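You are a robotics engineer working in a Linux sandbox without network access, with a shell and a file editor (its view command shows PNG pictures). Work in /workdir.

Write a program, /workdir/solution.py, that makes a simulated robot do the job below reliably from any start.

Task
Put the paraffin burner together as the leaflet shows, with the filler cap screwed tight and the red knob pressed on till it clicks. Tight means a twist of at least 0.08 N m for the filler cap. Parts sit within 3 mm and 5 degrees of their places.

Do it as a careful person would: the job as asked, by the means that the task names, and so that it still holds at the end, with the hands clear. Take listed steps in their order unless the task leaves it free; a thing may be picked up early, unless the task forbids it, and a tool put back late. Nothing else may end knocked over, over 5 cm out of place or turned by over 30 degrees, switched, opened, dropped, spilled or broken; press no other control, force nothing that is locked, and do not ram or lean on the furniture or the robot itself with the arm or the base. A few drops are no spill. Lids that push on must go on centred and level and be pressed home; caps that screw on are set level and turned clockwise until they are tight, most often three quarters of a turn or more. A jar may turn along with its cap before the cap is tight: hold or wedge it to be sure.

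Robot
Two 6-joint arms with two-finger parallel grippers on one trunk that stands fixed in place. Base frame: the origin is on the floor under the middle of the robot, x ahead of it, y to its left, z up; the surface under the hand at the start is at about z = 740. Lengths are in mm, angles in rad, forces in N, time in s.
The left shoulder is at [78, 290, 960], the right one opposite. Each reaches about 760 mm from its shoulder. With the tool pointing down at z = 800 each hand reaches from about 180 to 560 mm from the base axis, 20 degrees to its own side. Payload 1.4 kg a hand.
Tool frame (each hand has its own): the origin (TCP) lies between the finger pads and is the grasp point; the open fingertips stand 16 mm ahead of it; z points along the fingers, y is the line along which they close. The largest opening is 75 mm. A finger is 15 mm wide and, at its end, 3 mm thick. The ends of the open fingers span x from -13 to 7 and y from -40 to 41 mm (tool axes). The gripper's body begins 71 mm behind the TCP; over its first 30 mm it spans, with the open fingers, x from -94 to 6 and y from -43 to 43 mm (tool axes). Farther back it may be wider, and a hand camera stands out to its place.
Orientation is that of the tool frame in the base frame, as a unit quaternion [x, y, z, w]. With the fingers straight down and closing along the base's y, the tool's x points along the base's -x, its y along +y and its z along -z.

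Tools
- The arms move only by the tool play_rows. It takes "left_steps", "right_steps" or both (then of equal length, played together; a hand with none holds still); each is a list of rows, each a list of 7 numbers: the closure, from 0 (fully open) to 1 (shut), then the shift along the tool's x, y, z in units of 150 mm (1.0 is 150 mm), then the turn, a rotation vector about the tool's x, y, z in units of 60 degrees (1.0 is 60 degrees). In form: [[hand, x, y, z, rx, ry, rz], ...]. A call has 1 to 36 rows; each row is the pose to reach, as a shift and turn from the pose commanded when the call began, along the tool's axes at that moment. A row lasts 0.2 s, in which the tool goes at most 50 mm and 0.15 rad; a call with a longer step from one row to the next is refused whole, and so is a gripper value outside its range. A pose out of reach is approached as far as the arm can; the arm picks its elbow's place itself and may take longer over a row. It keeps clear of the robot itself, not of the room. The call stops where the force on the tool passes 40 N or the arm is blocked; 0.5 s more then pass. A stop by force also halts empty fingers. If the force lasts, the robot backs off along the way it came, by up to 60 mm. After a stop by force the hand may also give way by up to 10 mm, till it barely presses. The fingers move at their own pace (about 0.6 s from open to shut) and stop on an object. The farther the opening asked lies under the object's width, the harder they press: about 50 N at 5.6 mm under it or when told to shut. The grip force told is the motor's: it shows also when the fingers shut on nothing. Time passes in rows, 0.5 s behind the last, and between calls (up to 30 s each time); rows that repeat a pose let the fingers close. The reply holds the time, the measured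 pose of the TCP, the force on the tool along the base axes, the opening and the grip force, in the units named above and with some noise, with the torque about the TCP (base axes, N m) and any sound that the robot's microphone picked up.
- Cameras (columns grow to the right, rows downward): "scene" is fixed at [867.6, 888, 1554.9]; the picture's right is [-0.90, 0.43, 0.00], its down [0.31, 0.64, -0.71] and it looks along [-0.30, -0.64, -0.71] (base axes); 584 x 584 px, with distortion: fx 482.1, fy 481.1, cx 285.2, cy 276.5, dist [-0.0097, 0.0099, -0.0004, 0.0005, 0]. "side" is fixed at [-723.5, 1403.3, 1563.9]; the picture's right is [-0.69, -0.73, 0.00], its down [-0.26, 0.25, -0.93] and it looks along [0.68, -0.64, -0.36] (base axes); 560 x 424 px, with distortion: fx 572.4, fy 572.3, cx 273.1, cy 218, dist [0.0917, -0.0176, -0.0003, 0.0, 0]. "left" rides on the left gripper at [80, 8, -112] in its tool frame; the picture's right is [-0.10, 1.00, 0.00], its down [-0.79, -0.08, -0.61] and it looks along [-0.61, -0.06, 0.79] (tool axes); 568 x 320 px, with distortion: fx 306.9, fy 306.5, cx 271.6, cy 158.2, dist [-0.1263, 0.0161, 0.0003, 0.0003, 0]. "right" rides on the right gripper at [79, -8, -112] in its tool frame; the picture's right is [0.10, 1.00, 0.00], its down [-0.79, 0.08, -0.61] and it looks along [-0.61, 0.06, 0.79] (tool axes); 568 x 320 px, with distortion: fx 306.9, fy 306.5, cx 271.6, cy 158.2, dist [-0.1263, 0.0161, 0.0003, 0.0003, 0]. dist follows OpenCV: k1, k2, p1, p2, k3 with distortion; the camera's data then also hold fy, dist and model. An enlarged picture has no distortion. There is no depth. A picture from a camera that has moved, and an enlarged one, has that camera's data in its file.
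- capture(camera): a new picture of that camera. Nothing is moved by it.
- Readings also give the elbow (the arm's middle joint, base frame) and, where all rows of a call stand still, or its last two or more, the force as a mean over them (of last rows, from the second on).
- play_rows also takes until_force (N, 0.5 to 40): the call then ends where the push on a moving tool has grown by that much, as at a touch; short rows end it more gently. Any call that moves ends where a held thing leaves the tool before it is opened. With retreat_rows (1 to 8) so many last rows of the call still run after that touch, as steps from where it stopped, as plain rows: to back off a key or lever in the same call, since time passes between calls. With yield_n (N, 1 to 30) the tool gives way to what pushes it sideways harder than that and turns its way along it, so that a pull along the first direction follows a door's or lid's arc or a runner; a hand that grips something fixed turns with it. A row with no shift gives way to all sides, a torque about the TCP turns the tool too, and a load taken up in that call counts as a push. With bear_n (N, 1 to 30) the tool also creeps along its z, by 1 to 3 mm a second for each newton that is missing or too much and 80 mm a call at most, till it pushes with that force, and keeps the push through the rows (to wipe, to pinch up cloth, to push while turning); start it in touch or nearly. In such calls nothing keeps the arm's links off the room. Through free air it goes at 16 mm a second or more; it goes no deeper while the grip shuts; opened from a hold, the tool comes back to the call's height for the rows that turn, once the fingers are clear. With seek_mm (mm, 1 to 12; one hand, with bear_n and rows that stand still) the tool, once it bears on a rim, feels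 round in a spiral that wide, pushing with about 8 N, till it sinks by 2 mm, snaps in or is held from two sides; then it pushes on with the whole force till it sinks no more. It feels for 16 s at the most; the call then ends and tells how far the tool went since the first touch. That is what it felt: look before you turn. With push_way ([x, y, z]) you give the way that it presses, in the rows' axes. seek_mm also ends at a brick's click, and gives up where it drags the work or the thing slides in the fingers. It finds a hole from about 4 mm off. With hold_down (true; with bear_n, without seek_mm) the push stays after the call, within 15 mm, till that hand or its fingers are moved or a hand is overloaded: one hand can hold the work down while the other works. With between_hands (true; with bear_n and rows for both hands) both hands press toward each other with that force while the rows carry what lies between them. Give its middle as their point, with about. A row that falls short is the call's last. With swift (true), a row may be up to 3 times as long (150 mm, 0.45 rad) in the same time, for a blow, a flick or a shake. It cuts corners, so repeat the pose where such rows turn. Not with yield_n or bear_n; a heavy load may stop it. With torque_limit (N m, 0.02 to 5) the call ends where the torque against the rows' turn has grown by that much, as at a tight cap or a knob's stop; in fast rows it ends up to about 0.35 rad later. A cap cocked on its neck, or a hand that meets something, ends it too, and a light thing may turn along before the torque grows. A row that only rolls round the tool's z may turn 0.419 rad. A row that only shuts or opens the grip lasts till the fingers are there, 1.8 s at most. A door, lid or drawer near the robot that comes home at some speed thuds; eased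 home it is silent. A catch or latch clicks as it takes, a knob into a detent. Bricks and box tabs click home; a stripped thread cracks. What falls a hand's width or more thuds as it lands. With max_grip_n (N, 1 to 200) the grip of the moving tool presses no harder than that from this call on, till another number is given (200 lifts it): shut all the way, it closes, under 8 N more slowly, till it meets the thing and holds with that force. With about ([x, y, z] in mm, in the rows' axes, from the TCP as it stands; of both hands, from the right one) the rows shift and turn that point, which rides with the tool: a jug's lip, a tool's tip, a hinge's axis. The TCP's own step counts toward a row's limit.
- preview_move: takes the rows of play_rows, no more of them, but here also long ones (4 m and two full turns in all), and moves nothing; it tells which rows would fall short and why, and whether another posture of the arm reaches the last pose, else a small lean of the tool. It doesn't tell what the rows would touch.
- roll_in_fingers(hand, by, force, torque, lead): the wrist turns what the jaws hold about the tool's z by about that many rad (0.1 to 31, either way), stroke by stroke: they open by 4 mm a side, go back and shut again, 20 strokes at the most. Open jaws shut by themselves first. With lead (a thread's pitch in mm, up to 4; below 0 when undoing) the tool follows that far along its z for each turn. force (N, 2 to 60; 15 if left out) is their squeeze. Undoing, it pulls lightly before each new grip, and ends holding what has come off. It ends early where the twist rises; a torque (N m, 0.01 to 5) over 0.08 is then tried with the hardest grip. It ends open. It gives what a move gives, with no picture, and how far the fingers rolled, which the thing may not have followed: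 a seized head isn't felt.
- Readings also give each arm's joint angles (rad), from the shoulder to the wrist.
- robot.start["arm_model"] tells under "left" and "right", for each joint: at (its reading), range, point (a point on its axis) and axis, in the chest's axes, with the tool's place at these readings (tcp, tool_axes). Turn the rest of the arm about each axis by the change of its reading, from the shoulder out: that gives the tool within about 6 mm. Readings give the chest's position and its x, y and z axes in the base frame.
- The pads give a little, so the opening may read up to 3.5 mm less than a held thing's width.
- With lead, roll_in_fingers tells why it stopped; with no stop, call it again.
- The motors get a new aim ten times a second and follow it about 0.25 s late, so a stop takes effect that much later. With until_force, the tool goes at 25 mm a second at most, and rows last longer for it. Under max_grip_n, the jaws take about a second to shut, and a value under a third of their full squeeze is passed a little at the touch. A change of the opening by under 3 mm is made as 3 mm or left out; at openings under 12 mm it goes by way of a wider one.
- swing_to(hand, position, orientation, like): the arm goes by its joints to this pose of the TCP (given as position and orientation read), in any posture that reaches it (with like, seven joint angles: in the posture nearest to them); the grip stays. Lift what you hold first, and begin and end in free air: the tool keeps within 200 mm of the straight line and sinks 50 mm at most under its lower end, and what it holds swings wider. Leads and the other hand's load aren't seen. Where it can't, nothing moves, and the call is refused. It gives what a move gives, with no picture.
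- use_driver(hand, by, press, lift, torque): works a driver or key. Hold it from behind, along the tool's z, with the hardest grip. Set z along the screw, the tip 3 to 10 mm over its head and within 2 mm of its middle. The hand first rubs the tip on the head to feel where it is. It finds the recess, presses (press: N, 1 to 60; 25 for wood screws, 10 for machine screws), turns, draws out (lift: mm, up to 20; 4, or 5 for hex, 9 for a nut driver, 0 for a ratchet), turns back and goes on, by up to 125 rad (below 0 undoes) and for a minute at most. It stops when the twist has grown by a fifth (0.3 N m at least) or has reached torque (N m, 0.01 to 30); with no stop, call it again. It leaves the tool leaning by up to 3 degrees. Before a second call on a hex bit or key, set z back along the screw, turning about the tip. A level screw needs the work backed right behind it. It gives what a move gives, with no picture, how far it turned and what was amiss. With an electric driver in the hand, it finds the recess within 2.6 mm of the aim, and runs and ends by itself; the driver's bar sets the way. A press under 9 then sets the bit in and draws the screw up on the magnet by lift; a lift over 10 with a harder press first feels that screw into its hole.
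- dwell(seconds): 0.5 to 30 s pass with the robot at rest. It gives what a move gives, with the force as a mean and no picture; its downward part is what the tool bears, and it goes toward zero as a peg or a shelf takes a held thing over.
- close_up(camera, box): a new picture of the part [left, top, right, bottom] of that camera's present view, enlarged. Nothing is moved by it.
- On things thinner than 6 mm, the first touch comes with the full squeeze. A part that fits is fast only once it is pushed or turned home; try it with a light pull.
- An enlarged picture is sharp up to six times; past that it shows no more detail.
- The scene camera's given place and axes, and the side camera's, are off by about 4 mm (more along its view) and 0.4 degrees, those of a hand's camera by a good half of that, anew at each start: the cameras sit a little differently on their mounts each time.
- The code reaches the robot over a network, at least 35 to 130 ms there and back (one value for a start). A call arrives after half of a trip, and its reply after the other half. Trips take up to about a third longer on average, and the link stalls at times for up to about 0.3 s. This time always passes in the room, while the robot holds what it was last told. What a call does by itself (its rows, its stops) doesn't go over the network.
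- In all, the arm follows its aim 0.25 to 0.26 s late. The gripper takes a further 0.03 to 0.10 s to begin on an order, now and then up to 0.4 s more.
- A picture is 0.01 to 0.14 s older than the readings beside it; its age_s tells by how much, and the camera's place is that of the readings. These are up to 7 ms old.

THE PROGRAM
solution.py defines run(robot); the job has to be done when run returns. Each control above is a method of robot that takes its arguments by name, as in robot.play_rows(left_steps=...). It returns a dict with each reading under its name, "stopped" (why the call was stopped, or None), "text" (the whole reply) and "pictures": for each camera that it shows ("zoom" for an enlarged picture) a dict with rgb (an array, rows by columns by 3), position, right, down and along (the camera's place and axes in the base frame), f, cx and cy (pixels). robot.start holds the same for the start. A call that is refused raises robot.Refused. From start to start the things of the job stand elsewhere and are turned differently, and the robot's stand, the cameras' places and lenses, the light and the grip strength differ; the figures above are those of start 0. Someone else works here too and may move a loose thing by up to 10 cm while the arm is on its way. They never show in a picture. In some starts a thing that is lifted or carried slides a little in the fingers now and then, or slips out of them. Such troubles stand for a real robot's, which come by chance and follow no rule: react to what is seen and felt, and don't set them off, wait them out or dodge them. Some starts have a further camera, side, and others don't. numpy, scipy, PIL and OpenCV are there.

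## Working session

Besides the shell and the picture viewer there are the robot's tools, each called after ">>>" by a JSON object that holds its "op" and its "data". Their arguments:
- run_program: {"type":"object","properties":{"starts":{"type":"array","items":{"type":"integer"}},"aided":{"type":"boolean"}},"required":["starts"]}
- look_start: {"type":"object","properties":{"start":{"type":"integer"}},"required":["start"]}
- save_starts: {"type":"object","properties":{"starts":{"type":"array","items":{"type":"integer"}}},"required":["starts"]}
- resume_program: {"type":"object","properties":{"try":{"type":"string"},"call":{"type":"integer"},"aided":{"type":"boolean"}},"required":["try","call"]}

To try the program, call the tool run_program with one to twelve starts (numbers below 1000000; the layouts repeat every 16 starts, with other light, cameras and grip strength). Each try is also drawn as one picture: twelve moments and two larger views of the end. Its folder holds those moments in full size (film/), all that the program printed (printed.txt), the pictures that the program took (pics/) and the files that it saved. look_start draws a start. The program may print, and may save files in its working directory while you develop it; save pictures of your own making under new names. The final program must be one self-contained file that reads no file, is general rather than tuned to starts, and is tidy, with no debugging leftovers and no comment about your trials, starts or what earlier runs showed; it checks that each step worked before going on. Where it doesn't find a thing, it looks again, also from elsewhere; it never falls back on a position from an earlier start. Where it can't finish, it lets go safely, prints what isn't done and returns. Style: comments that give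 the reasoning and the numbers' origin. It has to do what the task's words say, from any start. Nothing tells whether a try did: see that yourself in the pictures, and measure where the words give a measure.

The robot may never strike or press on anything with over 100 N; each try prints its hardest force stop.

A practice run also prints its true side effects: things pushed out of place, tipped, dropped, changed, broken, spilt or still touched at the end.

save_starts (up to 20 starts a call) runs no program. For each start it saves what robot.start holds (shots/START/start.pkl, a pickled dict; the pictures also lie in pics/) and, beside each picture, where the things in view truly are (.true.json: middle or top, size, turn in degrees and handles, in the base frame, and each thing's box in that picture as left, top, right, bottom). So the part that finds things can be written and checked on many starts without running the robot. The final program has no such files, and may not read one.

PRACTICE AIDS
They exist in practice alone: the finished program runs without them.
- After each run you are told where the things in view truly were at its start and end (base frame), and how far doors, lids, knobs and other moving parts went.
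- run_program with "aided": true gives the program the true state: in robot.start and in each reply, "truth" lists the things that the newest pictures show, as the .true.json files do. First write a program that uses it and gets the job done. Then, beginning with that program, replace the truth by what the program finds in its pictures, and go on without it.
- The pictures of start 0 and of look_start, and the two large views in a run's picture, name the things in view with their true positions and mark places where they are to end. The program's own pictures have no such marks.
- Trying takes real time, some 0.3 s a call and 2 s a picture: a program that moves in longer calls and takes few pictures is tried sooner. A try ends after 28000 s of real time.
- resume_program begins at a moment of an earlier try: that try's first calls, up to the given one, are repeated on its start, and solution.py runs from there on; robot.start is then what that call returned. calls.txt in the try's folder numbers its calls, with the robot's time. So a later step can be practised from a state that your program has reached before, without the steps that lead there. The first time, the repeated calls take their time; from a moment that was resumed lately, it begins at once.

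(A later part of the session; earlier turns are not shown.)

```bash
cd /workdir && cat src/h_hands.py
```

```text
# ---------------------------------------------------------------- taking and setting down

class Hands(Lookout):
    """Choosing grips, picking parts up and setting them down."""
    DETOUR = 7.0      # the cost of handling a part twice
    SQUEEZE = 40.0    # N; with less, a push of 10 N beside the pads turns a part in them
    PUSHES = (0, 0, 0.5, 1, 2, 4, 7, 12, 18, 24, 30, 36)   # N; the task gives up to about 25 for a push fit, and friction takes some

    def placing(self, arm, part, hold, T, lift, opening, skip, any_turn=False):
        """The least risky way to have a part, held so, rest at T and be raised by lift: its cost and the part's pose."""
        if any_turn or part.round and abs(T[2, 2]) > 0.9:
            middle = apply(T, part.middle)
            turns = [about(middle, yawed(arm.bearing(middle) + swing - facing(T @ inv(hold)))) @ T for swing in SWINGS]
        else:
            turns = [T @ pose(R=yawed(np.radians(a))) for a in ((0, 180) if part.round else FINS)]
        best, body = (np.inf, None), hand_balls(opening)
        for P in turns:
            G = P @ inv(hold)
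            # Swung aside or leaning far, the hand sees less of the work and the wrist gives more.
            cost = 0.8 * wrap(facing(G) - arm.bearing(G[:3, 3])) ** 2 + (pitch_of(G) - 0.15) ** 2
            if cost < best[0] and -1.2 < pitch_of(G) < 1.45:       # beyond these, the hand's body or camera is in the table
                cost += self.room.risk(arm, [G, raised(G, lift)] + [backed(G, d) for d in (12, 25, 40, 55)], body, skip)
                best = min(best, (cost, P), key=lambda choice: choice[0])
        return best

    def seat(self, part):
        return self.tank.T @ pose(part.seat)

    def over(self, part):
        """How far above its seat a part passes 20 mm over what is round the seat."""
        solids = self.tank.shape.solids
        near = np.linalg.norm(solids[:, :2] - part.seat[:2], axis=1) - solids[:, 6] < part.corners[-1, 0] + 5
        return (solids[near, 2] + solids[near, 5]).max() + 20 - part.seat[2]

    def lift(self, part, T):
        """How far a part at T has to rise to be free of the table, the holder or the burner."""
        x, y, z = apply(inv(self.seat(part)), T[:3, 3])
        return max(self.over(part) - z, 25) if np.hypot(x, y) < 15 else 25 if part.slot is None else 40

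    def taking(self, arm, part, hold, T):
        part.T, now = T, part.T
        cost, P = self.placing(arm, part, hold, level(T), self.lift(part, T), part.opening, [])
        part.T = now
        return cost + (part.wariness("take", arm, hold) if T is now else 0), P

    def mounting(self, arm, part, hold):
        """A leaning hand counts against it once more: pressing down drives such a hand outward."""
        if part.fallen:       # it is stood up first, and then taken with a firmer grip
            return np.inf, None
        cost, P = self.placing(arm, part, hold, self.seat(part), self.over(part), part.ajar, [part])
        return cost + 3 * pitch_of(inv(hold)) ** 2 + part.wariness("mount", arm, hold), P

    def ways(self, part):
        """All pairs of an arm and a hold, and what it costs to mount a part with each."""
        ways = [(arm, hold) for arm in self.arms for hold in part.holds()]
        return ways, np.array([self.mounting(arm, part, hold)[0] for arm, hold in ways])

    def spots(self, part):
        """Free places on the table, among the things that stand on it and in easy reach of both arms."""
        points = lattice([500, 500, 0], 30) + [350, 100, self.calibration.table]
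        radius = part.size if part.fallen else part.corners[-1, 0]
        room = self.room.distances(points + 20 * UP, 0, [part])[2:].min(0) - radius
        edge = (points[:, :2] @ self.room.rim[:, :2].T + self.room.rim[:, 2]).max(1)
        reach = np.array([np.linalg.norm(points[:, :2] - arm.chain.base[:2], axis=1) for arm in self.arms])
        scores = 1000 - np.abs(reach - 400).max(0) + 2 * np.minimum(room, 100)
        return [pose(points[k]) for k in peaks(scores * (room > 30) * (edge < -10 - radius), points, 60, 12)]

    def relays(self, part):
        """Poses to leave a part in, each after the cost of taking it anew there and mounting it; cheapest first.

        Close over the table a hand can turn a part by about 90 degrees. So one that has fallen may first have to be laid
        where it can be taken at about 50 degrees to its axis. A squat one can be let go of askew, and rocks the rest.
        """
        spots, fallen, part.fallen = self.spots(part), part.fallen, False
        ways, mounts = self.ways(part)
        good = [(*way, mount) for way, mount in zip(ways, mounts) if mount <= mounts.min() + 3]
        relays = [(self.DETOUR + min(self.taking(arm, part, hold, S)[0] + mount for arm, hold, mount in good), S) for S in spots]
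        part.fallen, squat = fallen, fallen and part.height < 50
        relays += [(cost + 16 * askew ** 2, S @ part.rest(askew)) for cost, S in relays for askew in (0.25, -0.25, 0.5, -0.5) if squat]
        for S in (raised(S, 6) @ V for S in spots for V in spins(np.pi / 6, 3.0) if fallen):
            # Laying it down is the last resort. 6 mm up, the fingertips clear the table even round a leg.
            poses = [S @ part.rest(np.pi / 2 + askew) for askew in (0, 0.17)[:1 + squat]]
            again = min(self.taking(arm, part, part.slanted(pitch), poses[0])[0] for arm in self.arms for pitch in (-0.87, 0.98))
            relays += [(8 * self.DETOUR + again + 2 * k, P) for k, P in enumerate(poses)]
        return sorted(relays, key=lambda relay: relay[0])

    def plan(self, parts):
        """The handiest of some like parts, and the arm and hold to take it with: to its seat or to a better spot."""
        ways, mounts = self.ways(parts[0])
        takes = np.array([[self.taking(arm, part, hold, part.T)[0] for arm, hold in ways] for part in parts])
        n, k = np.unravel_index(np.argmin(takes + mounts), takes.shape)
        cost, part, way = takes[n, k] + mounts[k], parts[n], ways[k]
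        direct = cost
        if cost > min(takes.min() + mounts.min() + self.DETOUR, 30):
            nearest = parts[np.argmin(takes.min(1))]
            firsts = list(zip(takes[parts.index(nearest)], ways))
            firsts += [(self.taking(arm, nearest, hold, nearest.T)[0] + self.DETOUR, (arm, hold))
                       for arm in self.arms for hold in nearest.makeshifts()]
            firsts = sorted(firsts, key=lambda each: each[0])[:None if nearest.fallen else 6]
            for onward, S in self.relays(nearest):
                for first, (arm, hold) in firsts:
                    total = first + onward + (self.standing(arm, nearest, hold, S)[0] if first + onward < cost else 0)
                    if total < cost:
                        cost, part, way = total, nearest, (arm, hold)
        say("plan", part.name, cost, way[0].name, np.degrees(pitch_of(inv(way[1]))), 'direct' if cost == direct else 'relay', "takes", takes.min(), "mounts", mounts.min(), 'direct', direct)
        if cost == np.inf:
            self.forget(part)       # a new look may put it a few mm elsewhere
            raise DeadEnd("no hand can bring the %s to its place" % part.name)
        return part, *way

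    def standing(self, arm, part, hold, S):
        return self.placing(arm, part, hold, S, 25, part.opening, [part], any_turn=not lean_of(S))

    def back_off(self, arm, distance):
        """Draw a hand straight back, as far as its reach allows."""
        for T in (backed(arm.T, d) for d in np.arange(distance, 0, -10)):
            if arm.margin(T) > 0.01:
                return arm.go(T)

    def forget(self, thing):
        """Have a thing sought anew; legs in their holder are sought with it."""
        whole = self.holder if thing in self.legs and thing.slot is not None else thing
        whole.lose(whole.T[:3, 3])
        for leg in self.legs:
            if whole is self.holder and leg.slot is not None:
                leg.T = None

    def moved_away(self, thing):
        self.forget(thing)
        raise Trouble("the %s isn't where it was" % thing.name)

    def review(self, arm, part):
        """Make sure that what stood near a part still stands there, as far as it shows."""
        wide = self.look(arm)
        for thing in [self.holder] + self.parts:
            if thing.T is not None and thing is not part and not (thing in self.legs and thing.slot is not None):
                others, wide.hiders = wide.hiders, {each: T for each, T in wide.hiders.items() if each is not thing}
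                shown = len(wide.edges(thing.shape, thing.T, 4.0)[0]) / (len(wide.edges(thing.shape, thing.T, 4.0, True)[0]) + 1)
                clear = wide.unhidden(thing.outline(thing.T)).mean()
                wide.hiders = others
                if np.linalg.norm(thing.T[:3, 3] - part.T[:3, 3]) < 150 + thing.size and shown * clear > 0.75:
                    T = self.measure(arm, thing, thing.T, 20)
                    self.moved_away(thing) if T is None else self.found(thing, T)

    def close_in(self, arm, part, hold):
        """Bring the open fingers round a part by sight, from 55 mm off, and shut them."""
        sightings = 0
        part.snag("take", arm, hold)      # it is struck off again if all goes well
        for near in (False, True, True, True):
            seen = self.measure(arm, part, part.T, 5 if near else 10, hidden=part.T)
            if seen is not None:
                part.T, sightings = seen, sightings + 1
            elif near and not sightings:
                break
            G = pose(apply(part.T, part.grip), level(part.T)[:3, :3]) @ pose(-part.grip) @ inv(hold)
            say("grasp miss", twist_between(G, arm.T) * [1, 1, 1, 57, 57, 57])
            if not near:
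                arm.approach(raised(G, 8))
            elif (np.abs(twist_between(G, arm.T)[:3]) < [2.5, 1.5, 2.5]).all():
                break
            arm.settle(G, 1.0)
        if sightings:
            if part.fallen and part.shape is LEG:       # so thin that the fingertips have to skim the table
                arm.go(raised(G, -5), lag=arm.trim, stride=3)
            arm.fingers(0, max_grip_n=self.SQUEEZE)
            say("width", arm.width, arm.reply[arm.name + "_grasp_force"], twist_between(G, arm.T) * [1, 1, 1, 57, 57, 57])
        if not part.fills(arm.width) or not sightings:
            arm.fingers(part.opening)
            self.back_off(arm, 55)
            self.moved_away(part)
        part.snags.pop()

    def take(self, arm, part, hold):
        """Pick a part up."""
        seen = None
        self.park(self.room.other(arm))
        for swing in (0, 0.7, -0.7):
            if seen is None and self.face(arm, apply(part.T, part.grip), swing, 0.2, 220 + part.size, [part]):
                seen = self.measure(arm, part, part.T, 20, 0.3 if part.fallen else 0.06)
        if seen is None:
            self.moved_away(part)
        part.T = seen
        self.review(arm, part)
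        cost, P = self.taking(arm, part, hold, part.T)
        if cost == np.inf or not self.travel(arm, backed(P @ inv(hold), 55), part.opening):
            raise part.snag("take", arm, hold, "there is no way to the " + part.name)
        part.T = P
        self.close_in(arm, part, hold)
        # The pads centre the part and stand it square to themselves.
        hold, lift = inv(arm.T) @ part.T, self.lift(part, part.T)
        point = apply(hold, part.grip) * [1, 0, 1]
        R = rot(np.cross(hold[:3, 1], [0, np.sign(hold[1, 1]), 0])) @ hold[:3, :3]
        arm.load, arm.hold, part.T, part.slot = part, pose(point - R @ part.grip, R), None, None
        arm.go(raised(arm.T, lift), lag=arm.lag, stride=6.0)
        self.check_load(arm)

    def check_load(self, arm):
        """Give a part up for lost when the fingers have shut on nothing."""
        part = arm.load
        if part and not part.fills(arm.width):
            arm.load = None
            part.lose(arm.T[:3, 3])
            raise Trouble("the %s slipped out of the fingers" % part.name)

    def lower(self, arm, S, error, most):
        """Lower a held part along the upright through S till it is there or stuck; tells how far above S it stays.

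        error takes the readings to the truth; most gives the hardest push (N) at each height. The arm gives 4 to 12 mm
        for each newton, and not just downward. So each short step aims at the upright itself, and a push is laid on top
        of it, only where the part sticks, as what the joints give under a force straight down.
        """
        def height():
            self.check_load(arm)
            rel = inv(S) @ error @ arm.T @ arm.hold
            say('    at', rel[:3, 3], 'tilt', np.degrees(rel[:2, 2]), 'push', self.PUSHES[stuck], 'F', arm.force, 'dq', arm.lag * 1000, 'w', arm.width)
            return (error @ arm.T @ arm.hold - S)[2, 3]

        stuck = 0
        z = lowest = height()
        while z > 0.5 and stuck < len(self.PUSHES) and self.PUSHES[stuck] <= most(z):
            # Led round in a spiral, the joints and the rim stop sticking, and the part finds its way in from 4 mm off.
            # On a rim the step has to be short for that, or it would drive the foot outward.
            step = 0.5 if stuck > 1 and most(z) < 10 else min(10.0 if most(z) > 10 else 4.5, z + 2) + 3 * (stuck == 1)
            T = inv(error) @ raised(S, z - step) @ inv(arm.hold)
            radii = np.interp(range(32), [0, 20, 32], [1.5, min(stuck + 2, 8), 0]) if stuck > 1 else []
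            arm.go(*[pose([*around(r, 45 * k), 0]) @ T for k, r in enumerate(radii)], T,
                   lag=arm.trim + arm.yielding(self.PUSHES[stuck]), stride=8 if stuck else 3)
            z = height()
            stuck = stuck + 1 if lowest - z < 1 else max(stuck - (lowest - z > 0.7 * step), 0)
            lowest = min(lowest, z)
        return z

    def let_go(self, arm):
        """Ease off, open and draw back; tells where the part was left."""
        part, P = arm.load, arm.T @ arm.hold
        arm.go(arm.T)
        arm.fingers(part.ajar)
        arm.load = None
        self.back_off(arm, 55)
        return P

    def set_down(self, arm, spots, dearest=np.inf):
        """Stand what a hand holds on the best of some spots, given with the costs that follow; False if none will do."""
        part, other = arm.load, self.room.other(arm)
        choices = [(onward + cost, P) for onward, S in spots if onward < dearest
                   for cost, P in [self.standing(arm, part, arm.hold, S)] if onward + cost < dearest]
        for cost, S in sorted(choices, key=lambda choice: choice[0]):
            say("set down at", S[:2, 3], cost, dearest, np.degrees([np.arctan2(-S[2, 0], S[2, 2]), pitch_of(S @ inv(arm.hold)), wrap(facing(S @ inv(arm.hold)) - arm.bearing(S[:3, 3]))]).round())
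            if self.travel(arm, raised(S, 30) @ inv(arm.hold)):
                self.check_load(arm)
                self.face(other, apply(arm.T @ arm.hold, part.middle), 0, 0.6, 300)
                self.sight_load(arm, part)
                arm.approach(raised(S, 16) @ inv(arm.hold))
                arm.settle(raised(S, 8) @ inv(arm.hold), 1.0)
                # The table's height is known to about 3 mm.
                self.lower(arm, raised(S, -4), np.eye(4), lambda z: 2 * (z > 7))
                self.found(part, level(self.let_go(arm)))
                return True
        return False

    def find_load(self, views, part, tool, hold, reach):
        """A held part's pose in views, given the tool's and the last known hold; it may have slid or turned since."""
        cov = spread([3, 1.5, 3], [0.7, 3], 0.01 if part.round else 1.0, part.grip)
        fit = locate(views, part.shape, tool @ hold, reach, cov)
        if fit.support < 0.4 * part.crisp:
            turns = [about(part.grip, rot(a * hold[1, :3])) for a in np.arange(-0.7, 0.71, 0.035)]
            cov = spread([10, 1.5, 10], [0.7, 20], 0.01 if part.round else 1.0, part.grip)
            turned = locate(views, part.shape, tool @ hold, np.maximum(reach, [16, 0, 16]), cov, turns, 1.3, 6)
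            fit = turned if turned.support > max(1.25 * fit.support, 0.32 * part.crisp) else fit
        return fit

    def sight_load(self, arm, part):
        """Measure how a part lies in the fingers: by the hand's own camera, and for its lean by the other's too."""
        P = arm.T @ arm.hold
        views = [self.look(each, part.outline(P), 16, [part]) for each in (arm, self.room.other(arm))]
        own = self.find_load(views[:1], part, arm.T, arm.hold, [8, 2, 8])
        far = locate(views[1:], part.shape, own.T, 16, spread(10, 2, 0.01 if part.round else 1.0, part.grip), grain=1.4)
        if far.support > 0.3 * part.crisp:
            views[1].T = pose(apply(own.T, part.grip) - apply(far.T, part.grip)) @ views[1].T
            own = refine(views, part.shape, own.T, own.T, spread([3, 1.5, 3], [0.7, 3], 0.01 if part.round else 1.0, part.grip))
        note("load " + part.name, views, [(part.shape, own.T)], own.support, own.count, far.support, twist_between(P, own.T) * [1, 1, 1, 57, 57, 57])
        if own.support > 0.3 * part.crisp:
            arm.hold = inv(arm.T) @ own.T
```

```bash
cd /workdir && cat src/i_job.py
```

```text
# ---------------------------------------------------------------- the job

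class Job(Hands):
    """Putting the parts onto the tank: one hand brings a part, the other one watches from the side."""

    def check_tank(self, arm, swing=0.0):
        """Measure the tank anew: it is light, and someone may have moved it."""
        burner = [self.tank] + [part for part in self.parts if part.placed]
        for each, aside in ((arm, 0), (arm, 0.6), (arm, -0.6), (self.room.other(arm), 0)):
            if self.face(each, apply(self.tank.T, [0, 0, 60]), swing + aside, 0.5, 330, burner) and self.sight_tank(each):
                return
        raise Trouble("the tank doesn't show")

    def anchored(self, arm, points, pivot, turn=0.0, least=60):
        """A view of these points, its camera placed by the tank in it; what the arm reads wrong then drops out."""
        view = self.look(arm, points, 12, [self.tank])
        # On fewer than 450 edge points the fit can be some mm off, so a wider picture helps out.
        scant = len(view.edges(self.tank.shape, self.tank.T, 2.0)[0]) < 450
        views = [view] + ([self.look(arm, self.tank.outline(self.tank.T), 12, [self.tank])] if scant else [])
        fit = locate(views, self.tank.shape, self.tank.T, 12, spread(2.5, 0.3, 0.5 + 57 * turn, pivot), spins(0.03, turn), 1.0)
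        DBG['anchor'] = DBG.get('anchor', [])[-3:] + [fit.support, fit.count * (-1 if scant else 1), apply(fit.T, pivot) - apply(self.tank.T, pivot)]
        if fit.support < 0.25 or fit.count < least * len(views):
            note("no tank", views, [(self.tank.shape, fit.T)], *DBG['anchor'][-3:])
            return None
        view.error = self.tank.T @ inv(fit.T)
        view.T, view.hiders[self.tank] = view.error @ view.T, self.tank.T
        return view

    def mouth(self, part):
        return apply(self.tank.T, [*part.seat[:2], part.mouth + 4])

    def sight(self, arm, part, reach):
        """See a held part against the tank from two sides; gives what takes its pose as read to the true one."""
        self.check_load(arm)
        other, pivot, radius = self.room.other(arm), np.r_[part.seat[:2], part.mouth], part.corners[-1, 0] + 6
        below = apply(self.tank.T, [pivot + [*around(radius, a), z] for a in (0, 90, 180, 270) for z in (0, -25)])
        points = np.vstack([part.outline(arm.T @ arm.hold), below])
        views = own, _ = [self.anchored(each, points, pivot) for each in (arm, other)]
        if not own:
            # A hand that leans far looks over the tank; the other one then has to see both sides.
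            self.sight_load(arm, part)
            swing = wrap(facing(other.T) - other.bearing(self.mouth(part)))
            if self.face(other, self.mouth(part), -0.8 * np.sign(swing), 0.5, 230):
                views.append(self.anchored(other, points, pivot))
        views = [view for view in views if view]
        if not views:
            raise Trouble("the tank isn't where it was")
        for view in views:
            view.hiders.pop(part)
        tool = own.error @ arm.T if own else arm.T
        fit = self.find_load(views, part, tool, arm.hold, [reach, 2 if own else reach, reach])
        rel = inv(self.tank.T) @ fit.T
        note('sight ' + part.name, views, [(self.tank.shape, self.tank.T), (part.shape, fit.T)], *DBG['anchor'], '| part', fit.support, fit.count, 'dhold', twist_between(arm.hold, inv(tool) @ fit.T) * [1, 1, 1, 57, 57, 57])
        say('    off', rel[:3, 3] - pivot, 'tilt', np.degrees(rel[:2, 2]), 'sd', np.sqrt(np.diag(fit.cov)) * [1, 1, 1, 57, 57, 57] if fit.count else None)
        if fit.support < 0.25 * part.crisp:
            raise Trouble("the %s doesn't show in the fingers" % part.name)
        arm.hold = inv(tool) @ fit.T if own else arm.hold
        return fit.T @ inv(arm.T @ arm.hold)

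    def align(self, arm, part, S):
        """Bring a held part upright and right over the mouth of its seat; gives the error of the readings there."""
        H, planned = raised(S, part.mouth - part.seat[2] + 6), arm.hold
        error = self.sight(arm, part, 10)
        if np.linalg.norm(twist_between(planned, arm.hold)[3:]) > 0.12:
            raise Trouble("the %s has turned in the fingers" % part.name)
        arm.approach(inv(error) @ raised(H, 8) @ inv(arm.hold))
        for _ in range(3):
            arm.settle(inv(error) @ H @ inv(arm.hold), 0.7)
            expected, error = error @ arm.T @ arm.hold, self.sight(arm, part, 5)
            miss = twist_between(expected, error @ arm.T @ arm.hold)
            # The tightest fits, wick and collar, are still led in from 1 mm off.
            if np.hypot(*miss[:2]) < 1.0 and np.linalg.norm(miss[3:6 - part.round]) < 0.02:
                break
        arm.settle(inv(error) @ raised(H, -2) @ inv(arm.hold), 0.5)
        return error

    def insert(self, arm, part, S, error):
        """Lower an aligned part into its seat and press it home; False if it won't go."""
        if part.shape is KNOB:
            # Its spring begins right in the mouth. Pushed hard, the arm reads too low, so only the click tells.
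            self.lower(arm, S, error, lambda z: 1)
            T = arm.T
            for push in self.PUSHES[5:]:
                if not arm.clicked:
                    arm.go(T, lag=arm.yielding(push), stride=6)
                    self.check_load(arm)
                    say('    press', push, (inv(S) @ error @ arm.T @ arm.hold)[:3, 3], arm.force)
            return arm.clicked
        thread = 5.0 if part.shape is CAP else 0      # the cap stops where its thread begins
        home, depth = raised(S, thread), part.mouth - part.seat[2] - thread
        for aside, nearly in ((1.0, 2.5), (1.5, 1.5), (np.inf, 1.0)):
            # A part that still stands on the rim is never forced; one that is nearly home needs no more than a nudge.
            if self.lower(arm, home, error, lambda z: 7 if z > depth - 4 else 24 if z > nearly else 1) > 3:
                return False
            # It may have slid in the fingers instead of going in, and the play of stacked parts adds up to nearly 3 mm.
            error = self.sight(arm, part, 6)
            x, y, z = (inv(home) @ error @ arm.T @ arm.hold)[:3, 3]
            if z < 2.0 and np.hypot(x, y) < aside:
                return True
            if z < 2.0:
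                arm.settle(inv(error) @ raised(home, 3) @ inv(arm.hold), 0.7)
        return False

    def mount(self, arm, part):
        """Put the part in a hand onto the burner."""
        other = self.room.other(arm)
        self.check_tank(other)
        cost, S = self.mounting(arm, part, arm.hold)
        if cost == np.inf or not self.travel(arm, raised(S, self.over(part)) @ inv(arm.hold)):
            raise part.snag("mount", arm, arm.hold, "there is no way to bring the %s to its place" % part.name)
        self.check_load(arm)
        # The other camera tells most when it looks square to this one's heading.
        swing = wrap(facing(arm.T) - other.chain.side * np.pi / 2 - other.bearing(self.mouth(part)))
        self.face(other, self.mouth(part), np.clip(swing, -0.6, 0.6), 0.5, 230)
        hover, arm.clicked = arm.T, False
        try:
            if not self.insert(arm, part, S, self.align(arm, part, S)):
                raise Trouble("the %s won't go into its place" % part.name)
        except Trouble as trouble:
            arm.go(raised(arm.T, hover[2, 3] - arm.T[2, 3]), stride=6.0)
            raise part.snag("mount", arm, arm.hold, trouble)
        self.let_go(arm)
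        part.T, part.placed = self.seat(part), True

    def stroke(self, part):
        """The arm and the poses for the longest clockwise stroke on the cap; best with the hand upright and the elbow bent."""
        swings, body, choices = np.radians(np.arange(120, -121, -10)), hand_balls(part.opening), []
        for arm in self.arms:
            for pitch in PITCHES:
                poses = [pinch(apply(part.T, part.grip), arm.bearing(part.T[:3, 3]) + swing, pitch, False) for swing in swings]
                clear = [self.room.risk(arm, [G, backed(G, 25), backed(G, 55)], body) < 14 for G in poses]
                for elbow in (BENT, 0):
                    free = [ok and arm.joints(G)[2] > elbow for ok, G in zip(clear, poses)]
                    merit = 8 * elbow - 10 * abs(pitch) - part.wariness("take", arm, inv(poses[0]))
                    choices += [(merit + len(run), arm, poses[run[0]:run[-1] + 1])
                                for run in np.split(np.arange(len(free)), np.flatnonzero(np.diff(free)) + 1) if free[run[0]] and len(run) > 3]
        if not choices:
            raise Trouble("there is no room to turn the filler cap")
        return max(choices, key=lambda choice: choice[0])[1:]

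    def screw(self, part):
        """Turn the cap clockwise, 10 degrees at a time, till it is tight; tells how many steps that took.

        The joints' friction is as large as the 0.08 N m that are asked, so the twist reading has to pass 0.2. Or the
        other hand sees the tank turn along: that takes a twist of 0.2 or more, as the tank has to drag the arm with it.
        """
        self.check_tank(max(self.arms, key=lambda arm: np.linalg.norm(arm.T[:3, 3] - self.seat(part)[:3, 3])))
        part.T, part.missing = raised(self.seat(part), 3), False      # halfway down the thread
        arm, poses = self.stroke(part)
        other, hold = self.room.other(arm), inv(pinch(part.grip, 0, pitch_of(poses[0]), False))
        say("screw", arm.name, np.degrees(pitch_of(poses[0])), len(poses))
        if not self.travel(arm, backed(poses[0], 55), part.opening):
            raise part.snag("take", arm, hold, "there is no way to the filler cap")
        for distance in (400, 520, 640):
            self.face(other, apply(self.tank.T, [0, 0, 60]), 0, 0.5, distance, [self.tank])
            if self.room.gaps(arm, [arm.joints(G) for G in poses], arm.body())[-1].min() > 15:
                break
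        else:
            self.park(other)
        part.T = raised(poses[0] @ hold, 2)
        self.close_in(arm, part, hold)
        centre = apply(part.T, part.grip)
        centre[2] = apply(self.seat(part), part.grip)[2] + 2
        poses = [pinch(centre, facing(G), pitch_of(G), False) for G in poses]
        points, pivot = self.tank.outline(self.tank.T), [0, 0, 60]
        start, twists = self.anchored(other, points, pivot, least=350), [0.0] * 3

        def tight(G):
            arm.go(G, lag=arm.yielding(4))
            twists.append(arm.reply[arm.name + "_moment"][2])
            say('  turn', len(twists), arm.T[:3, 3] - G[:3, 3], 'M', arm.reply[arm.name + '_moment'], 'F', arm.force, 'dq', arm.lag * 1000, 'w', arm.width)
            if not part.fills(arm.width):
                raise Trouble("the fingers came off the filler cap")
            if start and np.mean(twists[-2:]) > 0.1:      # running free, it reads about 0.05
                now = self.anchored(other, points, pivot, 0.2, 350)
                say('     tank turned', now and np.degrees(heading_of((now.error @ inv(start.error))[:, 0])), DBG['anchor'][-3:])
                if now and heading_of((now.error @ inv(start.error))[:, 0]) > 0.035:
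                    return True
            return min(twists[-2:]) > 0.2 or np.mean(twists[-4:]) > 0.2 or len(twists) > 100      # the thread takes 75 steps

        try:
            while not any(tight(G) for G in poses[1:]):
                arm.go(arm.T)
                arm.fingers(part.ajar)
                arm.go(*[raised(G, 3) for G in poses[::-1]], lag=arm.trim)
                arm.settle(raised(poses[0], 1.5), 1.5)
                arm.fingers(0)
        finally:
            arm.go(arm.T)
            arm.fingers(part.opening)
            self.back_off(arm, 55)
            self.check_tank(other)
            part.T = self.seat(part)
        return len(twists) - 3

    def inspect(self, part):
        """Where a part lies that was let go of on its seat, as both hands see it; None if it doesn't show."""
        S = part.T = self.seat(part)
        points = np.vstack([part.outline(raised(S, height)) for height in (-15, 10)])
        views = [view for view in (self.anchored(arm, points, part.seat) for arm in self.arms) if view]
        for view in views:
            view.hiders.pop(part)
        leans, spin = [pose(R=rot(w)) for w in lattice([0.14, 0.14, 0], 0.07)], 0.01 if part.round else 1
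        fit = locate(views, part.shape, S, [3, 3, 8], spread([2, 2, 8], 2, spin))
        if fit.support < 0.35 * part.crisp:
            askew = locate(views, part.shape, raised(S, 10), [8, 8, 22], spread([5, 5, 15], 8, spin), leans, 1.3, 6)
            fit = askew if askew.support > 1.2 * fit.support else fit
        rel = inv(S) @ fit.T
        if views: note('after ' + part.name, views, [(self.tank.shape, self.tank.T), (part.shape, fit.T)], fit.support, fit.count, rel[:3, 3], np.degrees(rel[:2, 2]), *DBG['anchor'])
        say('TRUTH', truth_rel(self.robot, part))
        return fit.T if fit.support > 0.3 * part.crisp else None

    def finish(self, part):
        """Check that a part is down on its seat, which leaves it under 3 mm of play; a doubt gets a second look.

        A quarter turn of the cap is 0.6 mm. If it stands higher than that, it is tried once more.
        """
        highest = 0.6 if part.shape is CAP and self.screw(part) > 8 else 2.2
        near, far = sorted(self.arms, key=lambda arm: np.linalg.norm(arm.T[:3, 3] - apply(self.seat(part), part.grip)))
        for looks in ([(near, 0)], [(far, 0.3 * far.chain.side), (near, -0.5 * near.chain.side)]):
            for look in looks:
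                self.check_tank(*look)
            T = self.inspect(part)
            miss = np.zeros(6) if T is None else twist_between(self.seat(part), T)
            home = miss[2] < highest and np.hypot(*miss[:2]) < 3.5 and np.hypot(*miss[3:5]) < np.radians(4)
            if home and T is not None:
                break
        if not home:
            part.T, part.placed = T, part.shape is CAP
            raise Trouble("the %s isn't home" % part.name)
        # Only the parts in the middle have more play than the pictures have error.
        self.tank.shape += part.shape.at(*part.seat + miss[:3] * [1, 1, 0] * (not part.seat[:2].any()))
        part.T, part.done = None, True

    def step(self, part):
        """One move toward having a part in its place."""
        if part.placed:
            return self.finish(part)
        for arm in self.arms:
            self.check_load(arm)
            if arm.load:
                direct = self.mounting(arm, part, arm.hold)[0]
                if direct < self.ways(part)[1].min() + self.DETOUR + 3 or not self.set_down(arm, self.relays(part), direct):
                    self.mount(arm, part)
                return
        if part.T is None or any(thing.last is not None for thing in self.room.things):
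            for arm in self.arms:
                self.back_off(arm, self.calibration.table + 200 - arm.T[2, 3])
            self.search()
        like = [each for each in self.parts if each.shape is part.shape and each.T is not None]
        if not like:
            raise DeadEnd("the %s is nowhere to be seen" % part.name)
        source, arm, hold = self.plan([part] if part in like and part.slot is None else like)
        for name in ("T", "slot", "missing", "last", "leans", "fallen"):       # any leg will do for any socket
            vars(source)[name], vars(part)[name] = vars(part)[name], vars(source)[name]
        self.take(arm, part, hold)

    def assemble(self):
        self.calibrate()
        self.search()
        for part in self.parts:
            if part is self.legs[0]:
                # The far legs first, so that no hand has to reach over one.
                base = min((arm.chain.base for arm in self.arms), key=lambda base: np.linalg.norm(base - self.tank.T[:3, 3]))
                seats = sorted((leg.seat for leg in self.legs), key=lambda seat: -np.linalg.norm(apply(self.tank.T, seat) - base))
                for leg, seat in zip(self.legs, seats):
                    leg.seat = seat
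            troubles = 0
            for _ in range(30):
                try:
                    self.step(part)
                except Trouble as trouble:
                    troubles += trouble.weight
                    print("At the %s: %s." % (part.name, trouble))
                    say("TROUBLE", part.name, trouble)
                if part.done or troubles > 10:
                    break
            if not part.done:
                return

    def withdraw(self):
        """Stand down whatever is still held and take the hands away."""
        for arm in self.arms:
            try:
                if arm.load:
                    self.set_down(arm, [(0, S) for S in self.spots(arm.load)])
                self.park(arm)
            except Trouble as trouble:
                print("On leaving: %s." % trouble)


def run(robot):
    job = Job(robot)
    try:
        job.assemble()
    except Trouble as trouble:
        print("Given up: %s." % trouble)
    job.withdraw()
    left = [part.name for part in job.parts if not part.done]
    print("Not in place: %s." % ", ".join(left) if left else "The burner is put together.")
```

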